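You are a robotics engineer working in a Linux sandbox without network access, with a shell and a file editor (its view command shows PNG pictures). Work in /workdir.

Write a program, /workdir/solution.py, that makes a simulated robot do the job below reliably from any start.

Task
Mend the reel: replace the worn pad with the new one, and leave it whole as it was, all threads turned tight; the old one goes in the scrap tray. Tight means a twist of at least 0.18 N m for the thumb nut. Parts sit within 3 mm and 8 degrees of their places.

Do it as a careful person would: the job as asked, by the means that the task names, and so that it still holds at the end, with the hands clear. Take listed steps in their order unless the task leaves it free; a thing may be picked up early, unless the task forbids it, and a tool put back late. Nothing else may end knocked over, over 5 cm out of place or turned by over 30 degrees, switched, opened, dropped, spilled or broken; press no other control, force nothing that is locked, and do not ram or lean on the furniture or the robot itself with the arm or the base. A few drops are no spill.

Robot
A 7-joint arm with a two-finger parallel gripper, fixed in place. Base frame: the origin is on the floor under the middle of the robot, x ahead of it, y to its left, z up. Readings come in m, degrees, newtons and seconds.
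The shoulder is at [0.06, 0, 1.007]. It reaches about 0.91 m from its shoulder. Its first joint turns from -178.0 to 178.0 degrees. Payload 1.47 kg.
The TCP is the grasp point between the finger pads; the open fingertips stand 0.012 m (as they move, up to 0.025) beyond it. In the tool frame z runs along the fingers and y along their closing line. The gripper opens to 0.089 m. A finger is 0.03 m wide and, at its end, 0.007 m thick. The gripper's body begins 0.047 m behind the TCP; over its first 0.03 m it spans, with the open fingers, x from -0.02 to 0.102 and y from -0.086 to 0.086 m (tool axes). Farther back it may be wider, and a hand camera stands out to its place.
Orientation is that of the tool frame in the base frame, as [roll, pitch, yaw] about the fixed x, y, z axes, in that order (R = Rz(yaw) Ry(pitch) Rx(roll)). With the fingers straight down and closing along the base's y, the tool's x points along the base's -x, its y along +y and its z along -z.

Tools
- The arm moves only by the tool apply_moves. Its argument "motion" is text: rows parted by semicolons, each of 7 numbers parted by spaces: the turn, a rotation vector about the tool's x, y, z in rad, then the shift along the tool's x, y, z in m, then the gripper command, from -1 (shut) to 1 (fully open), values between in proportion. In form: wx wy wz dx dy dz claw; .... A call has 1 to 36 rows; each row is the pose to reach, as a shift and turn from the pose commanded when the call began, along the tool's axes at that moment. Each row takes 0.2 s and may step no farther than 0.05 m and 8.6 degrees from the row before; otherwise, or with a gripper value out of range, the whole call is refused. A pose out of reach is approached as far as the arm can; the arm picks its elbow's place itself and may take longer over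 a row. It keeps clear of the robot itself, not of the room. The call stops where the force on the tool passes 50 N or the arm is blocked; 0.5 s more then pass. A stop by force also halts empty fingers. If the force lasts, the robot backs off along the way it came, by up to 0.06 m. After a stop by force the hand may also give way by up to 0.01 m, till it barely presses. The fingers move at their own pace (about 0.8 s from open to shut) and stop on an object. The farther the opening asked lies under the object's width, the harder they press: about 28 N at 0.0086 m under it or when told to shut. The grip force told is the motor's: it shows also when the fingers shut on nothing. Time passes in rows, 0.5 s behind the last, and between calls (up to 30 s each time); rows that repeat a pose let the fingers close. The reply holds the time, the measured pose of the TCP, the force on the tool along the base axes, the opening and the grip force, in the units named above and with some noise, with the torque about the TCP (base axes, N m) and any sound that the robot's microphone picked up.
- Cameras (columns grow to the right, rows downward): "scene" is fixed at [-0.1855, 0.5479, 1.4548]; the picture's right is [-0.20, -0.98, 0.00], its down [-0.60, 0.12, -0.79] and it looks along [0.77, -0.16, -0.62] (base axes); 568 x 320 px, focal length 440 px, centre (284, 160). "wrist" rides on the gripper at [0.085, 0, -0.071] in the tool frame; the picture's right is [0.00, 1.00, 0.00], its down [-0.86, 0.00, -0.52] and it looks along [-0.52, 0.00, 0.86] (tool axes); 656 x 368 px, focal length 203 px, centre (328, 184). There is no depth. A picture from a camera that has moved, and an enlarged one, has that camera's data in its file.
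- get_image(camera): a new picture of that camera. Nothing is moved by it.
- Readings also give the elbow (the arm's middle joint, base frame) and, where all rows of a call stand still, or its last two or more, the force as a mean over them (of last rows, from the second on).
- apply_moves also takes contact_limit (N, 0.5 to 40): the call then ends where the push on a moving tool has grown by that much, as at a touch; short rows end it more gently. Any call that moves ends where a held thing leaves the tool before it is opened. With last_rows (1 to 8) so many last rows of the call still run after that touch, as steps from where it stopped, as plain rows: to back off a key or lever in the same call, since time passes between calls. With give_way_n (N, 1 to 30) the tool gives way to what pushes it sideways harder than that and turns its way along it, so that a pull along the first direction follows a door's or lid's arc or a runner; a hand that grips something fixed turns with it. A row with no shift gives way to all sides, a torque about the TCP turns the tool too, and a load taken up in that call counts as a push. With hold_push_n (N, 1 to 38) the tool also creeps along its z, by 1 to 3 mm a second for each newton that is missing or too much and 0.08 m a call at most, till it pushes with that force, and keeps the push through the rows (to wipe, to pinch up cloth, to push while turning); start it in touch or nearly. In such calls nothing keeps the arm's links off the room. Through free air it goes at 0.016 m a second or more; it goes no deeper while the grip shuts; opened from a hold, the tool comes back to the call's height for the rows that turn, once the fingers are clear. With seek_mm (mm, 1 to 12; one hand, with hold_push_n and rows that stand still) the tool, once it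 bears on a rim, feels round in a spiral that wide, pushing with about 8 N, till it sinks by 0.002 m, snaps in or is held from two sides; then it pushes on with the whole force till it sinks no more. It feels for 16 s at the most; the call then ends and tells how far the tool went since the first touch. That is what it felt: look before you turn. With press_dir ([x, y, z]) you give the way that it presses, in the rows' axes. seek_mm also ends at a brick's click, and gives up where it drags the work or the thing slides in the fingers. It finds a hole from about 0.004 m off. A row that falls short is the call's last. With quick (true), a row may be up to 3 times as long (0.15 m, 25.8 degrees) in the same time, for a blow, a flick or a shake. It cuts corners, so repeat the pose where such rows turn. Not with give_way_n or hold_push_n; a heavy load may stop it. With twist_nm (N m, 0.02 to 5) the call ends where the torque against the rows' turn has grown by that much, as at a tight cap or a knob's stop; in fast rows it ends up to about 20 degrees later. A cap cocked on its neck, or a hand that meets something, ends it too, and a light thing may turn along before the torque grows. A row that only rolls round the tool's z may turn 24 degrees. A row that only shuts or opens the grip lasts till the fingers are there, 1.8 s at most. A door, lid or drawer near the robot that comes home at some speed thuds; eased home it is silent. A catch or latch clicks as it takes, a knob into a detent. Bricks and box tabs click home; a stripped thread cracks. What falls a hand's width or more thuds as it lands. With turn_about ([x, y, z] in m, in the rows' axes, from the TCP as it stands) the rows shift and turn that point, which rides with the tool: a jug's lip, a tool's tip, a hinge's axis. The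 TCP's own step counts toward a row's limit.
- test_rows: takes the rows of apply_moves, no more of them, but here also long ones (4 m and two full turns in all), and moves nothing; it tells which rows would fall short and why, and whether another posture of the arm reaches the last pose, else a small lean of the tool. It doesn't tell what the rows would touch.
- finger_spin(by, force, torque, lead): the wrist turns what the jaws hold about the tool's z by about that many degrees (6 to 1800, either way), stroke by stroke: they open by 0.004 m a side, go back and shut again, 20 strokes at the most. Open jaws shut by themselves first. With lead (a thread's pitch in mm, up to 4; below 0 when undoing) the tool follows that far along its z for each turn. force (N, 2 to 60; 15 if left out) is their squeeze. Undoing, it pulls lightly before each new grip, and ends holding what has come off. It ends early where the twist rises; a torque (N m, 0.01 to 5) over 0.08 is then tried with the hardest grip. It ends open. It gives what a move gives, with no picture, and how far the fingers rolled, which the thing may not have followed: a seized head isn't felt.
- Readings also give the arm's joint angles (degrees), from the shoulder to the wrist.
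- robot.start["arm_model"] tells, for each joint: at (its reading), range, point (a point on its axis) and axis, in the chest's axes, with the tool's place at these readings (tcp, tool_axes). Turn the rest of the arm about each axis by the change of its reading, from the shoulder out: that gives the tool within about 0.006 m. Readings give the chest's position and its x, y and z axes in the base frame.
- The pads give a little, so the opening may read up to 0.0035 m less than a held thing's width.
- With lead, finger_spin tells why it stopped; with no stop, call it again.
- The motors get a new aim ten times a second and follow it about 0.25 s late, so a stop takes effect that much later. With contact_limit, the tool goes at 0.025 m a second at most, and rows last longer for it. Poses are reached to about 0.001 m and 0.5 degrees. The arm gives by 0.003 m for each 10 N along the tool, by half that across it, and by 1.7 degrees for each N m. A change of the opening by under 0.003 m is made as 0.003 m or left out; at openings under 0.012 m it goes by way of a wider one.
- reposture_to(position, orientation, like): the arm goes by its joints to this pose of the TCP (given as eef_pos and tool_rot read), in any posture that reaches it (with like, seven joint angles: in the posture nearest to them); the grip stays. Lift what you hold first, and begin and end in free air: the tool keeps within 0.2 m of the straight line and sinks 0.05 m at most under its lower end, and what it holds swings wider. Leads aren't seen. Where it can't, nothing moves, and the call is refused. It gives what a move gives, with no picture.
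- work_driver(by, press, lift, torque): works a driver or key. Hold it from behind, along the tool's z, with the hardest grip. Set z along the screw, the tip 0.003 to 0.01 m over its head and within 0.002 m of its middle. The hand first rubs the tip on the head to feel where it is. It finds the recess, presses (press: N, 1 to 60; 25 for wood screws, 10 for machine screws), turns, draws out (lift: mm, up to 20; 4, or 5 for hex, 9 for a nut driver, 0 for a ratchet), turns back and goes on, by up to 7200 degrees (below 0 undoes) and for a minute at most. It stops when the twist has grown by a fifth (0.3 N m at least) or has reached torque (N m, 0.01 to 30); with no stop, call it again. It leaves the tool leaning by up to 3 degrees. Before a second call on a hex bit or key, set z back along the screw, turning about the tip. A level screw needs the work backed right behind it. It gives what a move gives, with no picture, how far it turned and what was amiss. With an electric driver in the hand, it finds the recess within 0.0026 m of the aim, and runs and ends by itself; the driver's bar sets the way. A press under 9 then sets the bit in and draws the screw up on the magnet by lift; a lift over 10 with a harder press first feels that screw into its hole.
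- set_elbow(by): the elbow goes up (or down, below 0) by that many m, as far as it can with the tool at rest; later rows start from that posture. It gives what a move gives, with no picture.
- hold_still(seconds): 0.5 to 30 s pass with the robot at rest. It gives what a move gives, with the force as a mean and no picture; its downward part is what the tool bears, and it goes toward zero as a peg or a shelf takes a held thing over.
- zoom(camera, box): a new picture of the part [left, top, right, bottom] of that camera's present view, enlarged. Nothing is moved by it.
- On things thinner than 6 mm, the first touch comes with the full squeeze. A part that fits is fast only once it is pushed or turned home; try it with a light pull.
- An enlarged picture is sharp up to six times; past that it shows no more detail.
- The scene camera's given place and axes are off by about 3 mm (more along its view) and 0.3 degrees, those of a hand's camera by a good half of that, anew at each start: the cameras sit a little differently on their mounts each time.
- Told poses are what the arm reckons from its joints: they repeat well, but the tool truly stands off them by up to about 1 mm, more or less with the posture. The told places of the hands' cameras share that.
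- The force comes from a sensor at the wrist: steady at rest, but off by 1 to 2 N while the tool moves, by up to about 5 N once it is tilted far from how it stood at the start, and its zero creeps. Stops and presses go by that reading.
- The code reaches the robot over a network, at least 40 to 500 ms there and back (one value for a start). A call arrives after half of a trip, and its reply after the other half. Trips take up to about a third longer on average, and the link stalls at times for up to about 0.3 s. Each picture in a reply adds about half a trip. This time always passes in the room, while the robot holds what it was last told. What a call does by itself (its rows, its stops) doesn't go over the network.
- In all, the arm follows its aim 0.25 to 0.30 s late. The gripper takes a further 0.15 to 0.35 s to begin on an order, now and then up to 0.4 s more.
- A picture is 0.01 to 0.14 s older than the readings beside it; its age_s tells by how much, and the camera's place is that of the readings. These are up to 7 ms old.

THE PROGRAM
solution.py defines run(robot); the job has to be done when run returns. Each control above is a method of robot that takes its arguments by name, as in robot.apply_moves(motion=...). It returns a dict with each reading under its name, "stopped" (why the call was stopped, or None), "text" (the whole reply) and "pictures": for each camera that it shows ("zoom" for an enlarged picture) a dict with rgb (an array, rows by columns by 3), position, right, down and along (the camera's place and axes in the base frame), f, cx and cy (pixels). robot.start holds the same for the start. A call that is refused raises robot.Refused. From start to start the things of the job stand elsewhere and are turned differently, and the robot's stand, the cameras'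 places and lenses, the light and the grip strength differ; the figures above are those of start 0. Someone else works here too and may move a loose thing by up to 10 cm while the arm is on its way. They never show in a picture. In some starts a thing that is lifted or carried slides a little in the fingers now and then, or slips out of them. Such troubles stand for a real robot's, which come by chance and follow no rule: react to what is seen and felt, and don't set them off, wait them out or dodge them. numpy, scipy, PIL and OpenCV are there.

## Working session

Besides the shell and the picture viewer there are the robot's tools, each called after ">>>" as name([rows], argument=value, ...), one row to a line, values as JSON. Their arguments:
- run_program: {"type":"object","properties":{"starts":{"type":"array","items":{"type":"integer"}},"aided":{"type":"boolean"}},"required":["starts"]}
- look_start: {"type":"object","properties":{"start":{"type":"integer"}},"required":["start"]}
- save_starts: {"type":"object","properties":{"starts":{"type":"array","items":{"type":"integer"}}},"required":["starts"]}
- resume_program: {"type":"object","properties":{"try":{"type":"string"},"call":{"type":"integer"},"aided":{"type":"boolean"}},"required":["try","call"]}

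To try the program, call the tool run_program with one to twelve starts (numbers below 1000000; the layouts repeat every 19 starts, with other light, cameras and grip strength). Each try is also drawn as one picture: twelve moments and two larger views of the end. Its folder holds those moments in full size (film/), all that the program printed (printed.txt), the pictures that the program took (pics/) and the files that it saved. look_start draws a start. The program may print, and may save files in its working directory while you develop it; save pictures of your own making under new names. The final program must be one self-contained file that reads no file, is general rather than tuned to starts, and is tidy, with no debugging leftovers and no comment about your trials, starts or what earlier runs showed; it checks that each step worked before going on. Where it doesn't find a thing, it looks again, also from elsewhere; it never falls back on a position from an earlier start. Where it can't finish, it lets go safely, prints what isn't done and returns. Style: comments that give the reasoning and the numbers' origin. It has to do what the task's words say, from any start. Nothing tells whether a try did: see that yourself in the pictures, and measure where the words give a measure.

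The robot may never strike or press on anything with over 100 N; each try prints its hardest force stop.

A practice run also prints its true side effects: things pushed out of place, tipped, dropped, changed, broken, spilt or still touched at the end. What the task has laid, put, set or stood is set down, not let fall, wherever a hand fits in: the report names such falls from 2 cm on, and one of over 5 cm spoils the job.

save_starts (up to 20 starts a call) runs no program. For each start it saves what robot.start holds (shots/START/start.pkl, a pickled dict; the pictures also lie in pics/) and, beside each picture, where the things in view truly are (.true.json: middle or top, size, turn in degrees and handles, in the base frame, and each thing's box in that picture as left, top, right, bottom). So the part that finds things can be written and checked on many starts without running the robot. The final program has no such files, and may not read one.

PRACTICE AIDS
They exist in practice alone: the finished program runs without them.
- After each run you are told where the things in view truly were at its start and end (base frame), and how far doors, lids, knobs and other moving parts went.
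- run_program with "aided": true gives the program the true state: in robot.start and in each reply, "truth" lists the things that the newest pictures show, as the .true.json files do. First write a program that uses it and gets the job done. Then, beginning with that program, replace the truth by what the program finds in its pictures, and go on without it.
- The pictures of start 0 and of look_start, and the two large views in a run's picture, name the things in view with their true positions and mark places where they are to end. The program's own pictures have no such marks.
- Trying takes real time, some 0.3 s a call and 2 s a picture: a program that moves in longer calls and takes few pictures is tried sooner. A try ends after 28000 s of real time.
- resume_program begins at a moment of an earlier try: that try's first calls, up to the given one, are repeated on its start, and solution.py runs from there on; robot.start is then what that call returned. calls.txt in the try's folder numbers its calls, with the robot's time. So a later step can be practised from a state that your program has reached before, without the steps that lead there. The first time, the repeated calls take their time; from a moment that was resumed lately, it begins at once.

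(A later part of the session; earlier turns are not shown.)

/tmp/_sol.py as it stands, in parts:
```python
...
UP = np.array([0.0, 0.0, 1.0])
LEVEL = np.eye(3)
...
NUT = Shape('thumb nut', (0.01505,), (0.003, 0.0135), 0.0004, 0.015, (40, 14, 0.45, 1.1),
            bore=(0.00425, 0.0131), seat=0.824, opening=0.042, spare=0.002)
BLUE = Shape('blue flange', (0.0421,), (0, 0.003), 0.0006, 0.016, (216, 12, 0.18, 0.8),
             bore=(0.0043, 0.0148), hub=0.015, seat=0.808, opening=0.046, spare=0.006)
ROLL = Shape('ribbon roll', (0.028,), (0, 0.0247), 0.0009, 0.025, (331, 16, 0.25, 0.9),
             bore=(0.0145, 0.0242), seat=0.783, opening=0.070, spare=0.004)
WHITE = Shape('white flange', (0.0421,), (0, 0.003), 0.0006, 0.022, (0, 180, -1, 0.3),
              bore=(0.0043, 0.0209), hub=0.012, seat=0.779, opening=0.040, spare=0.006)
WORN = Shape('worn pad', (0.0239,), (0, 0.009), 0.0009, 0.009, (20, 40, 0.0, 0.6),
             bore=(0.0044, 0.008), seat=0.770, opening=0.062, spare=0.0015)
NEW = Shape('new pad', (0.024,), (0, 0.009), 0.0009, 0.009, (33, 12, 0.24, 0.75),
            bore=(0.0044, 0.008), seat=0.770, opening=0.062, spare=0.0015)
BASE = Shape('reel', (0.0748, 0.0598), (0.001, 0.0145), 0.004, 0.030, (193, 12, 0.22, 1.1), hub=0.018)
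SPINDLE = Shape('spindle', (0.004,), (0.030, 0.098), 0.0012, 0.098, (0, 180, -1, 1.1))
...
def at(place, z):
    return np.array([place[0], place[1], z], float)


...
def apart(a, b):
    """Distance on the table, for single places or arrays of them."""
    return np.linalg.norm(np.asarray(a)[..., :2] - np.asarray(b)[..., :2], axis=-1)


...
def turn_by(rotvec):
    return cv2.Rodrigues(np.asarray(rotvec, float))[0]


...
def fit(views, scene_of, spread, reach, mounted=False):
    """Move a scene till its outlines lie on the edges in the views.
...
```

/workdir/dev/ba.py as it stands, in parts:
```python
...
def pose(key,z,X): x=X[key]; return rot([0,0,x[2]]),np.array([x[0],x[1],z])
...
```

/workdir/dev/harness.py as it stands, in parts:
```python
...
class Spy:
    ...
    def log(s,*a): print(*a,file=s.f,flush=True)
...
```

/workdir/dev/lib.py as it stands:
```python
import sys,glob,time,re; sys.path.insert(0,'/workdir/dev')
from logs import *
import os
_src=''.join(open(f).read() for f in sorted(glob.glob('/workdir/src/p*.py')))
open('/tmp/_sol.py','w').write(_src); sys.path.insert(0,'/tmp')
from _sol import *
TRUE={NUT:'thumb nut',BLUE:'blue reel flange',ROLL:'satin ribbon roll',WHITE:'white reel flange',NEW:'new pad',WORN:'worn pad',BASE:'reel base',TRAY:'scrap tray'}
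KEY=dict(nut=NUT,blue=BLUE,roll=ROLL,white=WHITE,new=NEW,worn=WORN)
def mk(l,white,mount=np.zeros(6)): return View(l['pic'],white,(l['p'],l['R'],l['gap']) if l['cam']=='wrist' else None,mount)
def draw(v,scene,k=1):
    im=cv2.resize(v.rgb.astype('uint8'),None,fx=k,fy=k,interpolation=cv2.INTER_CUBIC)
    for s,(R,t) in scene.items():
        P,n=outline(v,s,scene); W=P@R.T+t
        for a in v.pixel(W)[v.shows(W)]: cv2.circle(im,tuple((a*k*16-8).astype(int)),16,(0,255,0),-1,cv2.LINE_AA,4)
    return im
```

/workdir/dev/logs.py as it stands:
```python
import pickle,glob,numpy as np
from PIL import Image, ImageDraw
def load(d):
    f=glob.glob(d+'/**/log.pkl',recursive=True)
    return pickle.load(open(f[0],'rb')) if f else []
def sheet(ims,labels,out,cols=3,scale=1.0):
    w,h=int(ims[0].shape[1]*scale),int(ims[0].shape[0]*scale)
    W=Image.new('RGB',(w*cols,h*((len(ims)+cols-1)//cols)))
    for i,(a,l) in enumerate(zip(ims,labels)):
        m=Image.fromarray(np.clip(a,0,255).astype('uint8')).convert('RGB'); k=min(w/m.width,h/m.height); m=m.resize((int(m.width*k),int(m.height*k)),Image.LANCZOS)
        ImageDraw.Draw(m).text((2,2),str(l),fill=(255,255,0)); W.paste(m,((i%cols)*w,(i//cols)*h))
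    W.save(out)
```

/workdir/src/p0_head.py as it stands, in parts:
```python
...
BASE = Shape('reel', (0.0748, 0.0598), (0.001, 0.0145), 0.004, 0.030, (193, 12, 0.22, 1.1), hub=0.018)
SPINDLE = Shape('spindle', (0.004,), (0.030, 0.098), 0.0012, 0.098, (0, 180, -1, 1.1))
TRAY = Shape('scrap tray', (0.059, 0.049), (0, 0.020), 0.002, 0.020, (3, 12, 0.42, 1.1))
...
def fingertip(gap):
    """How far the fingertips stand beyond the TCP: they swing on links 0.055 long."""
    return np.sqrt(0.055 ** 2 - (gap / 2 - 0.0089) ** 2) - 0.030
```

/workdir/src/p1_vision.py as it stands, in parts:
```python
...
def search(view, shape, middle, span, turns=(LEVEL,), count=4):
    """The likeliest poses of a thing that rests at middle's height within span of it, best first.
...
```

```bash
cd /workdir; cat >> dev/lib.py <<'E'
def reel_scene(pose,stack,x):
    axes=turn_by(UP*x[2])@pose[0]; foot=pose[1]+at(x,0)
    scene={BASE:(axes,foot),SPINDLE:(axes,foot)}
    for i,p in enumerate(stack): scene[p]=(LEVEL,at(foot[:2]+x[3+2*i:5+2*i],p.seat))
    return scene
def play(stack): return [v for p in stack for v in [0.001 if p is ROLL else 0.0001 if p is NUT else 0.0003]*2]
E
cat > /tmp/t5.py <<'E'
import sys,pickle; sys.path.insert(0,'dev')
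from lib import *
CAL=pickle.load(open('/tmp/cal.pkl','rb'))
np.set_printoptions(precision=2,suppress=True,linewidth=200)
ST={'above_blue':[WORN,WHITE,ROLL,BLUE],'above_roll':[WORN,WHITE,ROLL],'above_white':[WORN,WHITE],'above_worn':[WORN],'spindle_new':[],'on_new':[NEW],'spindle_white':[NEW],'on_white':[NEW,WHITE],'on_roll':[NEW,WHITE,ROLL],'on_blue':[NEW,WHITE,ROLL,BLUE]}
rows={};ims=[];labs=[]
for d in sorted(glob.glob('runs/010_*')):
    L=load(d); w,m,pose=CAL[d]; seen=set()
    for l in L:
        if l['tag'] not in ST or l['tag'] in seen or apart(l['p'],pose[1])>0.08: continue
        seen.add(l['tag']); st=ST[l['tag']]; v=mk(l,w,m)
        x,met=fit([v],lambda x:reel_scene(pose,st,x),[0.004,0.004,0.05]+play(st),0.005); sc=reel_scene(pose,st,x)
        def only(s):
            def f(y): r=dict(sc); r[s]=(turn_by(UP*y[2])@sc[s][0],sc[s][1]+at(y,0)); return r
            y,mt=fit([v],f,[0.002,0.002,0.02],0.0012); return (y[:2]@l['R'][:2,:2])*1e3,mt[s]
        a,ma=only(BASE); b,mb=only(SPINDLE); c,mc=only(st[-1]) if st else (np.zeros(2),0)
        rows.setdefault(l['tag'],[]).append([*a,*b,*c,ma,mb,mc,*(x[:2]@l['R'][:2,:2]*1e3)])
        if d[-2:]=='28': ims.append(draw(v,sc)); labs.append(l['tag'])
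print('base xy, spindle xy, top xy, mets, shift from cal')
for k,r in rows.items(): r=np.array(r); print('%-13s'%k,len(r),'med',np.median(r,0),'sd',r.std(0)[[0,1,2,3,4,5,9,10]])
sheet(ims,labs,'m1.png',3,1)
E
python /tmp/t5.py
```

```text
base xy, spindle xy, top xy, mets, shift from cal
above_blue    12 med [-0.19  0.05  0.53 -0.07  0.01  0.01  0.98  0.67  0.99  0.13  0.09] sd [0.26 0.08 0.22 0.1  0.02 0.03 0.28 0.24]
above_roll    12 med [-0.09  0.05  0.65 -0.04  0.    0.    0.98  0.8   0.95  0.04 -0.11] sd [0.2  0.05 0.39 0.08 0.01 0.   0.24 0.18]
above_white   12 med [-0.06  0.01  0.44 -0.03  0.04  0.01  0.99  0.97  0.85 -0.08 -0.02] sd [0.07 0.05 0.2  0.04 0.03 0.07 0.28 0.18]
above_worn    12 med [-0.1   0.02  0.57  0.01  0.06 -0.14  0.98  0.94  0.9  -0.09 -0.06] sd [0.08 0.07 0.27 0.06 0.03 0.12 0.28 0.18]
spindle_new   12 med [-0.02  0.01  0.11 -0.01  0.    0.    1.    0.88  0.    0.17  0.08] sd [0.02 0.06 0.12 0.15 0.   0.   0.25 0.22]
on_new        12 med [-0.12  0.04  0.43 -0.02  0.23  0.11  0.99  0.96  0.84  0.09 -0.13] sd [0.13 0.12 0.19 0.04 0.22 0.19 0.63 0.38]
spindle_white 12 med [-0.08  0.01  0.28  0.01  0.07  0.05  0.91  0.99  0.88  0.19  0.09] sd [0.09 0.07 0.25 0.09 0.1  0.13 0.46 0.39]
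on_white      12 med [ 0.02  0.03  0.54 -0.03  0.    0.08  0.98  0.93  0.9   0.1  -0.11] sd [0.07 0.07 0.21 0.06 0.25 0.11 0.56 0.35]
on_roll       12 med [-0.09 -0.02  0.47 -0.07  0.01  0.01  0.98  0.79  0.95  0.31 -0.14] sd [0.33 0.15 0.56 0.14 0.02 0.02 0.6  0.48]
on_blue       12 med [-0.09  0.09  0.67 -0.07 -0.01  0.02  0.99  0.7   0.99  0.27 -0.19] sd [0.32 0.12 0.36 0.08 0.05 0.11 0.56 0.33]
```

View /workdir/m1.png

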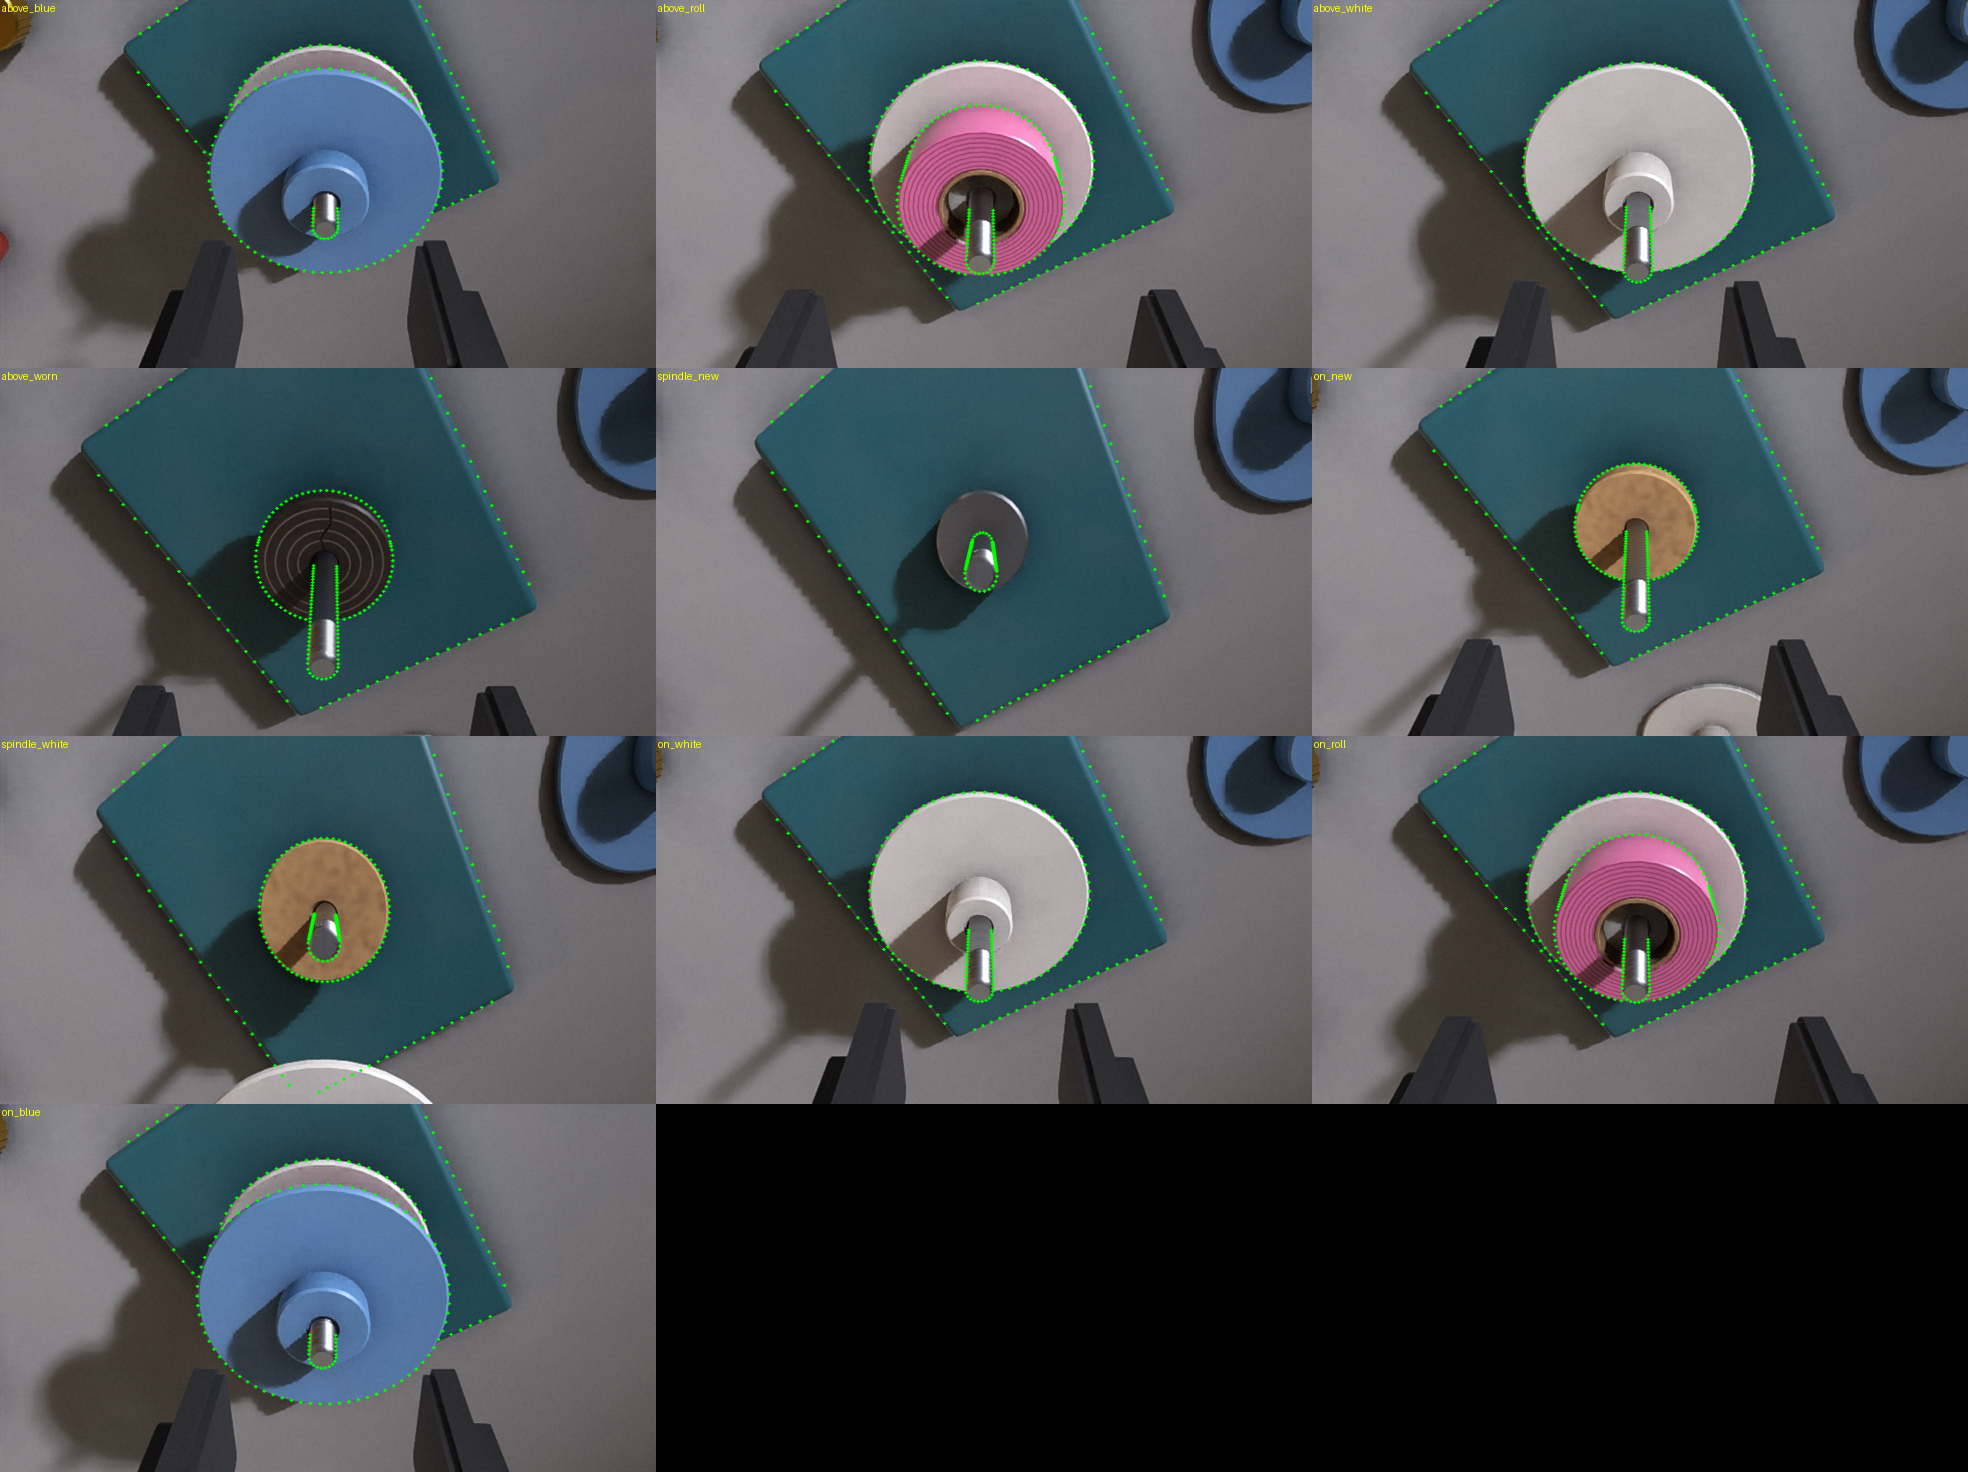

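```bash
cd /workdir; sed -i "s/(0.030, 0.098), 0.0012, 0.098/(0.030, 0.098), 0.0025, 0.098/" src/p0_head.py; python /tmp/t5.py | cut -c1-120; cat > /tmp/t6.py <<'E'
import sys,pickle; sys.path.insert(0,'dev')
from lib import *
CAL=pickle.load(open('/tmp/cal.pkl','rb'))
np.set_printoptions(precision=2,suppress=True,linewidth=200)
FLIP=np.diag([1.,-1,-1]); OLD=dict(nut=.003,blue=.0065,roll=.006,white=.007,new=.002,worn=.002)
BELOW=dict(new=[],white=[NEW],roll=[NEW,WHITE],blue=[NEW,WHITE,ROLL],nut=[NEW,WHITE,ROLL,BLUE])
rows={};ims=[];labs=[]
for d in sorted(glob.glob('runs/010_*')):
    L=load(d); w,m,pose=CAL[d]; log=open(d+'/log.txt').read(); out=[]
    for l in L:
        mm=re.fullmatch('(held|lifted|carried|near|over|down|spindle)_(nut|blue|roll|white|new|worn)',l['tag'])
        if not mm: continue
        k=mm.group(2); s=KEY[k]; v=mk(l,w,m); p,R=l['p'],l['R']; drop=fingertip(s.width)+OLD[k]
        if mm.group(1)=='spindle':
            st=BELOW[k]; x,met=fit([v],lambda x:reel_scene(pose,st,x),[0.004,0.004,0.05]+play(st),0.005); pose=reel_scene(pose,st,x)[BASE]; continue
        def held(x): return {s:(R@turn_by([x[4],x[3],0])@FLIP,p+R@(x[:3]+[0,0,drop]))}
        t0=time.time(); x,met=fit([v],held,[0.002,0.001,0.004,0.03,0.01],0.006)
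        t=l['truth'][TRUE[s]]; e=(held(x)[s][1]-(np.array(t['centre'])-UP*s.height/2))@R
        rows.setdefault(l['tag'],[]).append([met[s],*(e*1e3),np.degrees(x[3]),np.degrees(x[4]),time.time()-t0])
        if mm.group(1) in('over','down'):
            off=(held(x)[s][1]-pose[1])@R*1e3
            out.append('%s(%.1f %.1f t%.1f)'%(k if mm.group(1)=='over' else '>',off[0],off[1],np.degrees(x[3])))
            if mm.group(1)=='down': out.append(re.search('DEPTH %s (\S+)'%k,log).group(1)[2:5]+('J' if 'JAM '+k in log else ' ')+' ')
        if met[s]<0.6: ims.append(draw(v,held(x))); labs.append(d[-2:]+l['tag'])
    print(d[-2:],''.join(out))
for k,r in sorted(rows.items()): r=np.array(r); print('%-13s'%k,len(r),'min %.2f'%r[:,0].min(),'med',np.median(r,0),'maxabs',abs(r).max(0)[1:6])
if ims: sheet(ims,labs,'m1.png',3,1)
E
python /tmp/t6.py
```

```text
base xy, spindle xy, top xy, mets, shift from cal
above_blue    12 med [-0.17  0.04 -0.02 -0.07  0.02  0.01  0.95  0.68  0.99  0.11  0.11] sd [0.26 0.07 0.2  0.09 0.02 0.
above_roll    12 med [-0.09  0.04  0.06 -0.04  0.    0.    0.99  0.85  0.95  0.08 -0.11] sd [0.13 0.05 0.16 0.08 0.   0.
above_white   12 med [-0.03  0.03 -0.1  -0.02  0.06  0.02  0.99  0.96  0.85 -0.11 -0.02] sd [0.06 0.06 0.17 0.04 0.05 0.
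above_worn    12 med [-0.04  0.03 -0.02  0.03  0.07 -0.13  0.97  0.97  0.91 -0.07 -0.05] sd [0.07 0.07 0.14 0.06 0.03 0.
spindle_new   12 med [-0.02  0.    0.09 -0.01  0.    0.    1.    0.9   0.    0.18  0.08] sd [0.02 0.06 0.1  0.14 0.   0.
on_new        12 med [-0.07  0.05 -0.11 -0.02  0.25  0.11  1.    0.97  0.84  0.05 -0.12] sd [0.09 0.13 0.19 0.03 0.23 0.
spindle_white 12 med [-0.08  0.01  0.14 -0.    0.07  0.07  0.9   1.    0.89  0.2   0.08] sd [0.09 0.08 0.17 0.06 0.1  0.
on_white      12 med [ 0.03  0.03 -0.09 -0.04  0.01  0.07  0.98  0.97  0.9   0.09 -0.1 ] sd [0.05 0.08 0.18 0.07 0.28 0.
on_roll       12 med [-0.08 -0.02  0.11 -0.09  0.01  0.01  0.98  0.86  0.95  0.31 -0.13] sd [0.27 0.13 0.15 0.14 0.02 0.
on_blue       12 med [-0.09  0.09  0.03 -0.07 -0.    0.02  1.    0.72  0.99  0.23 -0.21] sd [0.29 0.11 0.32 0.07 0.06 0.
21 new(1.0 0.1 t0.2)>(0.2 0.2 t0.1)820J white(-0.3 0.1 t-0.1)>(0.2 0.2 t-0.0)819J roll(0.4 0.1 t-0.6)>(-0.2 0.4 t-0.2)801J blue(-44.3 0.7 t-0.3)>(-43.2 1.3 t-0.3)844J 
23 new(0.5 -0.9 t0.4)>(0.2 0.2 t-0.0)770  white(-0.6 0.0 t-0.6)>(-0.3 -0.2 t-0.4)778  roll(-0.6 -0.1 t-0.6)>(-0.6 -1.0 t-0.5)782  blue(0.3 -0.3 t-0.1)>(-0.2 0.1 t-0.2)807  nut(-0.7 0.0 t0.1)>(-0.6 0.5 t0.2)831  
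26 new(-0.8 0.5 t0.4)>(-0.7 0.7 t1.1)837J white(0.6 0.5 t-0.1)>(0.3 0.2 t-0.3)778  roll(0.6 -0.3 t-0.1)>(0.4 0.2 t-0.1)783  blue(1.2 0.8 t-0.1)>(0.3 0.4 t-0.4)807  nut(-0.3 1.1 t0.2)>(-0.3 0.1 t0.1)831  
27 new(0.4 0.1 t0.1)>(-0.8 0.5 t-0.3)769  white(-0.2 -0.6 t-0.1)>(0.1 0.3 t-0.3)779  roll(-0.2 -0.3 t-0.2)>(-0.7 0.3 t-0.2)783  blue(1.4 -0.4 t0.1)>(0.3 -0.4 t-1.0)808  nut(-0.1 -0.2 t-0.1)>(-0.3 -0.5 t0.3)831  
28 new(1.0 -0.5 t0.5)>(0.9 -0.5 t0.1)820J white(1.3 -1.1 t-0.4)>(0.8 -0.3 t-1.0)820J roll(0.3 -0.3 t-0.3)>(1.0 -0.0 t-0.2)783  blue(0.8 -0.4 t-0.3)>(-0.0 0.5 t-0.1)807  nut(1.1 0.1 t0.5)>(-0.1 -0.4 t0.7)832  
29 new(-1.0 -0.5 t0.2)>(-0.9 0.1 t-0.1)770  white(-0.3 -0.7 t-0.3)>(-0.4 -0.5 t-0.3)820J roll(0.1 -0.2 t-0.3)>(-0.3 0.6 t-0.3)788J blue(-0.5 -0.4 t-0.1)>(-0.4 -0.1 t0.4)837J nut(-1.4 0.1 t0.1)>(-0.9 0.1 t0.5)837  
33 new(0.7 -0.5 t0.1)>(0.8 -0.2 t-0.2)769  white(1.3 1.1 t-0.4)>(0.7 0.9 t-0.6)820J roll(0.6 -0.9 t-0.4)>(0.0 -0.1 t-0.5)783  blue(0.7 -0.9 t-0.5)>(-0.6 0.0 t-0.1)808  nut(-0.9 -0.5 t0.0)>(-1.0 -0.3 t0.1)838  
35 new(0.4 -0.1 t0.6)>(0.1 0.2 t0.3)820J white(2.8 0.9 t0.3)>(3.3 1.6 t0.7)819J roll(1.2 0.9 t-0.0)>(1.2 0.8 t-0.1)783  blue(0.4 0.6 t-0.1)>(-0.1 1.1 t-0.1)820J nut(-0.4 0.4 t-0.1)>(-0.7 0.4 t0.2)831  
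38 new(0.3 -1.3 t0.2)>(-0.0 -0.6 t-0.0)769  white(-1.8 -2.3 t-0.3)>(-2.1 -2.2 t-0.3)838J roll(-1.5 -1.4 t-0.6)>(-1.6 -0.6 t-0.3)801J blue(-0.7 -1.2 t-0.2)>(-1.0 -0.3 t-0.1)810J nut(1.7 -0.8 t-0.1)>(0.5 -0.6 t0.6)837  
39 new(0.8 -0.2 t0.1)>(0.1 0.2 t-0.3)770  white(1.0 -0.2 t-0.4)>(0.3 -0.4 t-0.5)779  roll(-0.1 0.2 t-0.2)>(-0.8 -0.2 t-0.1)800J blue(0.4 -0.5 t-0.2)>(-0.0 -0.9 t-0.3)819J nut(0.2 0.0 t-0.1)>(-0.3 0.2 t0.1)832  
50 new(0.5 -0.5 t0.3)>(0.5 -0.6 t0.0)820J white(-1.1 0.6 t-0.6)>(-0.7 0.7 t0.0)837J roll(-0.3 0.4 t-0.3)>(-0.2 1.0 t-0.3)783  blue(0.9 0.5 t-0.3)>(0.6 0.8 t-0.5)808  nut(-1.2 0.2 t0.1)>(-2.2 0.2 t2.1)837  
55 new(0.1 -0.7 t0.3)>(-1.3 0.1 t-0.3)769  white(1.4 -0.9 t-0.1)>(0.0 -0.4 t-0.7)778  roll(1.0 -0.2 t-0.8)>(0.9 0.9 t-0.6)783  blue(0.5 0.7 t0.1)>(-0.2 0.4 t-0.3)820J nut(-1.1 -1.4 t0.1)>(-0.3 0.3 t0.1)831  
carried_blue  12 min 0.95 med [ 0.98  0.35 -0.1  -0.05 -0.3   0.09  0.02] maxabs [1.22 0.92 0.35 0.79 0.22]
carried_nut   12 min 0.91 med [ 0.93 -0.2   0.11 -0.19  0.05  0.    0.02] maxabs [1.56 0.68 0.81 0.46 0.04]
carried_roll  12 min 0.91 med [ 0.99  0.06  0.13 -0.12 -0.63  0.02  0.02] maxabs [1.29 1.52 0.46 1.06 0.18]
carried_white 12 min 0.92 med [ 0.96  0.37  0.24 -0.16 -0.36  0.04  0.02] maxabs [1.34 1.07 0.57 0.95 0.16]
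carried_worn  12 min 0.88 med [ 0.99 -0.07  0.21  0.5   0.11  0.1   0.02] maxabs [1.09 1.16 1.42 0.35 0.21]
down_blue     12 min 0.84 med [ 0.92  0.3   0.1  -0.11 -0.24  0.02  0.02] maxabs [1.38 1.5  0.62 0.98 0.11]
down_new      12 min 0.83 med [ 0.86 -0.    0.07  1.15 -0.02  0.13  0.02] maxabs [1.12 1.26 1.5  1.09 0.17]
down_nut      11 min 0.86 med [ 0.98 -0.5   0.05  0.1   0.23 -0.    0.02] maxabs [1.07 0.77 1.01 2.06 0.03]
down_roll     12 min 0.93 med [ 0.97  0.44  0.3   0.27 -0.25  0.04  0.02] maxabs [1.6  1.14 0.64 0.61 0.17]
down_white    12 min 0.42 med [ 0.89  0.81  0.22 -0.1  -0.32 -0.05  0.02] maxabs [3.48 1.38 3.13 0.99 0.18]
held_blue     24 min 0.88 med [ 0.96  0.25  0.18  0.1  -0.21  0.03  0.02] maxabs [1.41 1.56 0.81 0.73 0.2 ]
held_new      12 min 0.96 med [0.99 0.19 0.3  1.16 0.3  0.09 0.02] maxabs [1.26 1.41 1.57 0.74 0.18]
held_nut      11 min 0.89 med [ 0.95  0.12  0.3  -0.24 -0.18  0.01  0.02] maxabs [1.31 1.01 0.5  0.29 0.04]
held_roll     24 min 0.94 med [ 0.98  0.48  0.13  0.24 -0.41  0.04  0.02] maxabs [1.48 1.67 1.07 0.8  0.26]
held_white    24 min 0.73 med [ 0.87  0.38  0.05 -0.14 -0.3  -0.02  0.02] maxabs [1.68 1.44 0.69 0.67 0.18]
held_worn     12 min 0.78 med [0.86 0.09 0.18 1.27 0.44 0.09 0.02] maxabs [1.12 1.51 1.78 0.71 0.15]
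lifted_blue   24 min 0.93 med [ 0.99  0.04 -0.17 -0.13 -0.22  0.01  0.02] maxabs [1.44 1.4  0.9  0.8  0.17]
lifted_new    12 min 0.93 med [ 0.97  0.02  0.1   1.07 -0.01  0.18  0.02] maxabs [0.78 1.24 1.65 0.48 0.28]
lifted_nut    23 min 0.72 med [ 0.93 -0.14  0.1  -0.23  0.07  0.    0.02] maxabs [1.92 1.74 1.47 0.51 0.04]
lifted_roll   24 min 0.96 med [ 0.99  0.17  0.12 -0.21 -0.51  0.03  0.02] maxabs [1.8  1.37 0.78 1.07 0.2 ]
lifted_white  24 min 0.92 med [ 0.95  0.57  0.17 -0.14 -0.41 -0.03  0.02] maxabs [1.41 1.23 0.87 0.65 0.29]
lifted_worn   12 min 0.93 med [0.97 0.4  0.11 0.8  0.48 0.01 0.02] maxabs [1.21 1.07 1.46 0.73 0.13]
near_blue     12 min 0.92 med [ 0.97  0.43  0.06 -0.07 -0.36 -0.05  0.02] maxabs [1.74 1.66 0.65 0.63 0.28]
near_new      12 min 0.90 med [0.96 0.29 0.17 1.07 0.22 0.15 0.02] maxabs [0.93 1.46 1.63 0.65 0.25]
near_nut      11 min 0.81 med [ 0.93  0.07  0.04 -0.28  0.09 -0.    0.02] maxabs [1.21 1.33 1.7  0.43 0.02]
near_roll     12 min 0.97 med [ 0.99  0.51 -0.03 -0.15 -0.43  0.04  0.02] maxabs [2.88 0.81 0.56 0.72 0.15]
near_white    12 min 0.27 med [ 0.95  0.27  0.4  -0.03 -0.5  -0.12  0.02] maxabs [3.18 1.71 2.36 0.8  0.34]
over_blue     12 min 0.93 med [ 0.99  0.35  0.2   0.08 -0.12 -0.05  0.02] maxabs [1.11 1.4  0.68 0.49 0.2 ]
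over_new      12 min 0.90 med [0.93 0.16 0.24 0.9  0.25 0.12 0.02] maxabs [0.97 0.91 1.89 0.57 0.22]
over_nut      11 min 0.78 med [ 0.89  0.08  0.07 -0.2   0.08 -0.    0.02] maxabs [0.7  0.92 1.85 0.47 0.04]
over_roll     12 min 0.96 med [ 1.    0.55  0.1   0.1  -0.29  0.05  0.02] maxabs [2.65 1.   0.26 0.76 0.13]
over_white    12 min 0.45 med [ 0.94  0.57  0.33  0.19 -0.28 -0.13  0.02] maxabs [2.97 1.37 2.99 0.59 0.27]/tmp/t6.py:23: SyntaxWarning: invalid escape sequence '\S'
  if mm.group(1)=='down': out.append(re.search('DEPTH %s (\S+)'%k,log).group(1)[2:5]+('J' if 'JAM '+k in log else ' ')+' ')
```

```bash
cd /workdir; grep -h -B4 "seek_mm" runs/010_*/log.txt | grep -E "seek_mm|DEPTH" | sed -e "s/{'hold_push_n': 6, 'seek_mm': 3}//" | cut -c1-330; grep -h -E "mv[0-9]+ \{'contact_limit': 4" runs/010_start2[38]/log.txt | cut -c1-170
```

```text
DEPTH new 0.8204 seat 0.77
115 [41s] mv5  t 237.8 [0.4359, 0.5341, 0.7951] [179.9, 0.9, -149.7] F [-0.7, 0.2, 0.9] T [-0.02, -0.09, 0.02] gap 0.0472 27.4 j7 -150.5 STOP in row 5: it sank and bears again, or is held from two sides;  ['the tool went since the first touch: [-0.0006, -0.0013, -0.0001]']
DEPTH white 0.8199 seat 0.779
137 [105s] mv5  t 280.9 [0.4347, 0.5323, 0.8106] [179.4, 1.2, -150.9] F [0.1, 0.0, 0.1] T [0.04, -0.04, 0.02] gap 0.0236 28.3 j7 -150.9 STOP in row 5: it sank and bears again, or is held from two sides;  ['the tool went since the first touch: [-0.0013, -0.0017, -0.0003]']
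DEPTH roll 0.8018 seat 0.783
159 [54s] mv5  t 316.9 [0.4372, 0.5327, 0.8113] [179.9, 0.3, -149.9] F [-1.2, -0.1, 0.5] T [0.02, -0.12, 0.02] gap 0.0552 28.0 j7 -152.4 STOP in row 5: it sank and bears again, or is held from two sides;  ['the tool went since the first touch: [0.0003, -0.0026, -0.0179]']
DEPTH blue 0.8446 seat 0.808
181 [43s] mv5  t 355.9 [0.4749, 0.5578, 0.8621] [-179.7, -0.8, -150.3] F [-0.7, -0.1, -0.4] T [0.01, -0.1, 0.02] gap 0.0292 28.3 j7 -156.0  ['out of reach, approached as far as the arm can: row 5 (row 5: joint 4 at its end (1 is at the shoulder); short']
DEPTH new 0.8378 seat 0.77
115 [36s] mv5  t 210.2 [0.175, 0.5666, 0.795] [-180.0, 0.5, -126.4] F [-0.3, -0.3, 1.2] T [0.02, -0.03, 0.01] gap 0.0477 27.8 j7 -144.8 STOP in row 5: it sank and bears again, or is held from two sides;  ['the tool went since the first touch: [0.0005, -0.0009, -0.0505]']
DEPTH new 0.8206 seat 0.77
115 [53s] mv5  t 206.8 [0.2366, 0.4207, 0.7947] [179.6, 0.3, -137.5] F [-0.3, 0.5, 0.9] T [0.01, -0.06, 0.01] gap 0.0463 27.0 j7 -144.2 STOP in row 5: it sank and bears again, or is held from two sides;  ['the tool went since the first touch: [0.0003, -0.0006, -0.0001]']
DEPTH white 0.8207 seat 0.779
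142 [70s] mv5  t 240.4 [0.2368, 0.4205, 0.8107] [179.8, 0.1, -137.2] F [-0.4, 0.1, 1.3] T [-0.02, -0.1, 0.0] gap 0.0223 27.6 j7 -143.9 STOP in row 5: it sank and bears again, or is held from two sides;  ['the tool went since the first touch: [0.0004, -0.0013, -0.0002]']
DEPTH white 0.8204 seat 0.779
140 [49s] mv5  t 251.3 [0.2967, 0.5183, 0.8108] [-179.9, 0.1, -139.7] F [-0.3, 0.0, 0.7] T [0.02, -0.06, -0.01] gap 0.0237 27.6 j7 -152.9 STOP in row 5: it sank and bears again, or is held from two sides;  ['the tool went since the first touch: [-0.0006, 0.0002, -0.0415]']
DEPTH roll 0.7887 seat 0.783
162 [89s] mv5  t 285.9 [0.2955, 0.5159, 0.8162] [-179.9, 0.7, -140.2] F [-0.1, 0.2, 0.7] T [0.0, -0.02, -0.01] gap 0.0541 25.5 j7 -150.5 STOP in row 5: it sank and bears again, or is held from two sides;  ['the tool went since the first touch: [-0.0017, -0.0035, 0.0002]']
DEPTH blue 0.8377 seat 0.808
185 [150s] mv5  t 320.2 [0.2961, 0.5148, 0.8376] [179.7, 0.3, -139.2] F [0.3, 0.0, 1.1] T [-0.02, -0.02, -0.02] gap 0.0282 27.9 j7 -151.1 STOP in row 5: it sank and bears again, or is held from two sides;  ['the tool went since the first touch: [-0.0002, -0.0018, -0.0014]']
DEPTH white 0.8206 seat 0.779
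138 [61s] mv5  t 244.7 [0.2303, 0.473, 0.8109] [179.5, -0.2, -134.8] F [0.1, -0.4, 0.9] T [0.01, -0.04, 0.01] gap 0.0232 26.8 j7 -132.5 STOP in row 5: it sank and bears again, or is held from two sides;  ['the tool went since the first touch: [0.0007, 0.0, -0.0416]']
DEPTH new 0.8204 seat 0.77
115 [97s] mv5  t 225.3 [0.1752, 0.4586, 0.7924] [180.0, 0.7, -133.0] F [4.3, -0.3, 6.7] T [0.06, 0.0, 0.03] gap 0.0472 26.3 j7 -138.8  ['the tool went since the first touch: [-0.0005, -0.0009, -0.0023]']
DEPTH white 0.8191 seat 0.779
137 [68s] mv5  t 262.7 [0.1732, 0.4564, 0.8093] [179.8, 0.2, -130.6] F [0.0, -0.3, 0.2] T [0.01, -0.04, 0.0] gap 0.0227 27.7 j7 -142.1 STOP in row 5: it sank and bears again, or is held from two sides;  ['the tool went since the first touch: [0.0002, -0.0005, -0.0417]']
DEPTH blue 0.8204 seat 0.808
179 [55s] mv5  t 316.9 [0.1757, 0.4596, 0.8388] [180.0, 0.3, -128.8] F [0.0, -0.1, 0.7] T [-0.02, 0.0, 0.01] gap 0.0288 27.6 j7 -143.3 STOP in row 5: it sank and bears again, or is held from two sides;  ['the tool went since the first touch: [0.0005, -0.0004, -0.0128]']
DEPTH white 0.8388 seat 0.779
142 [54s] mv5  t 285.8 [0.4418, 0.5603, 0.811] [-179.8, 0.2, -149.4] F [0.0, 0.1, 0.3] T [-0.02, -0.02, 0.0] gap 0.0224 28.4 j7 -153.6 STOP in row 5: it sank and bears again, or is held from two sides;  ['the tool went since the first touch: [-0.002, 0.0008, -0.0595]']
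DEPTH roll 0.8011 seat 0.783
164 [58s] mv5  t 320.5 [0.4403, 0.5606, 0.8104] [-179.9, 0.2, -148.4] F [0.1, -0.6, 0.5] T [-0.02, -0.01, 0.01] gap 0.0552 27.4 j7 -154.2 STOP in row 5: it sank and bears again, or is held from two sides;  ['the tool went since the first touch: [-0.0033, -0.0006, -0.018]']
DEPTH blue 0.8104 seat 0.808
189 [174s] mv5  t 374.4 [0.4426, 0.5601, 0.8414] [-180.0, 0.4, 170.3] F [0.2, 1.4, 0.2] T [-0.04, 0.01, 0.0] gap 0.0276 27.9 j7 -114.1 STOP in row 5: it sank and bears again, or is held from two sides;  ['the tool went since the first touch: [-0.0008, -0.0007, 0.0]']
DEPTH roll 0.8006 seat 0.783
155 [64s] mv5  t 262.7 [0.4015, 0.5177, 0.8104] [-179.8, 0.3, -148.7] F [-0.1, -1.4, 0.8] T [0.06, -0.04, 0.0] gap 0.0547 27.3 j7 -155.6 STOP in row 5: it sank and bears again, or is held from two sides;  ['the tool went since the first touch: [-0.0033, -0.0001, -0.0179]']
DEPTH blue 0.8193 seat 0.808
177 [55s] mv5  t 290.7 [0.4048, 0.5171, 0.8374] [-179.9, -0.1, -148.9] F [-1.1, 0.3, -0.5] T [0.08, -0.08, 0.0] gap 0.0296 28.1 j7 -155.5 STOP in row 5: the force on the tool passed its limit at 50 N (the  ['the tool went since the first touch: [0.0003, -0.0003, -0.0011]', 'stops so far: 1, the hardest at 50 N']
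DEPTH new 0.8204 seat 0.77
115 [73s] mv5  t 221.7 [0.343, 0.2916, 0.7941] [179.8, -0.1, -159.6] F [0.4, -0.1, -0.2] T [0.03, -0.06, 0.0] gap 0.0464 27.5 j7 -151.2 STOP in row 5: it sank and bears again, or is held from two sides;  ['the tool went since the first touch: [-0.0019, -0.0016, -0.0006]']
DEPTH white 0.8375 seat 0.779
137 [51s] mv5  t 254.5 [0.3432, 0.292, 0.8108] [-179.9, 0.3, -158.9] F [-0.2, -0.3, -0.1] T [0.05, -0.04, 0.0] gap 0.0239 28.6 j7 -152.3 STOP in row 5: it sank and bears again, or is held from two sides;  ['the tool went since the first touch: [-0.0004, -0.0002, -0.0375]']
DEPTH blue 0.8209 seat 0.808
186 [60s] mv5  t 293.4 [0.4142, 0.5961, 0.8392] [179.8, 0.4, -145.0] F [0.0, -0.3, 0.1] T [-0.02, 0.03, 0.02] gap 0.0295 28.1 j7 -152.4 STOP in row 5: it sank and bears again, or is held from two sides;  ['the tool went since the first touch: [0.001, -0.001, -0.0127]']
113 [19s] mv19 {'contact_limit': 4} t 211.0 [0.2974, 0.4621, 0.7951] [-179.9, 0.1, -142.0] F [0.2, -0.3, -0.4] T [0.04, 0.01, 0.01] gap 0.0468 27.1 j7 -158.5 STOP in row 
133 [24s] mv17 {'contact_limit': 4} t 237.6 [0.2997, 0.4635, 0.8101] [180.0, -0.1, -142.1] F [-0.1, -0.1, -0.2] T [-0.01, 0.1, 0.0] gap 0.0228 27.9 j7 -158.1 STOP in row 
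153 [20s] mv16 {'contact_limit': 4} t 266.3 [0.2984, 0.4617, 0.8103] [179.9, 0.1, -142.4] F [-0.1, 0.2, 0.1] T [-0.04, 0.01, 0.0] gap 0.0557 27.0 j7 -157.4 STOP in row 16
173 [19s] mv10 {'contact_limit': 4} t 291.4 [0.2981, 0.4626, 0.8386] [179.9, -0.2, -142.4] F [0.2, 0.2, 0.0] T [-0.06, 0.04, 0.0] gap 0.0288 27.9 j7 -157.2 STOP in row 10
193 [13s] mv5 {'contact_limit': 4} t 313.5 [0.2979, 0.4622, 0.8594] [179.9, 0.1, -139.6] F [0.3, 0.2, 0.1] T [-0.07, 0.07, -0.06] gap 0.0288 27.9 j7 -158.4 STOP in row 5:
113 [9s] mv20 {'contact_limit': 4} t 195.9 [0.2361, 0.4208, 0.8454] [180.0, -0.2, -137.7] F [-0.6, -0.2, 0.7] T [-0.01, -0.04, 0.0] gap 0.0468 26.6 j7 -149.3 STOP in row 
140 [9s] mv17 {'contact_limit': 4} t 230.4 [0.2358, 0.4211, 0.8526] [-180.0, -0.3, -137.6] F [-0.9, -0.2, 0.5] T [-0.03, -0.12, 0.01] gap 0.0228 27.9 j7 -148.4 STOP in ro
162 [19s] mv16 {'contact_limit': 4} t 264.5 [0.2348, 0.4201, 0.8107] [180.0, 0.0, -138.0] F [-0.6, 0.0, 0.5] T [-0.03, -0.11, 0.01] gap 0.0559 27.6 j7 -142.8 STOP in row 
182 [18s] mv10 {'contact_limit': 4} t 285.4 [0.2362, 0.4215, 0.8389] [179.9, 0.1, -137.8] F [-0.2, -0.3, 0.5] T [-0.02, -0.12, 0.01] gap 0.0288 28.0 j7 -144.9 STOP in row
202 [14s] mv5 {'contact_limit': 4} t 304.8 [0.2354, 0.4201, 0.8597] [180.0, 0.0, -134.9] F [0.0, 0.0, 0.5] T [0.03, -0.05, 0.01] gap 0.0276 27.5 j7 -149.9 STOP in row 5: 
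```

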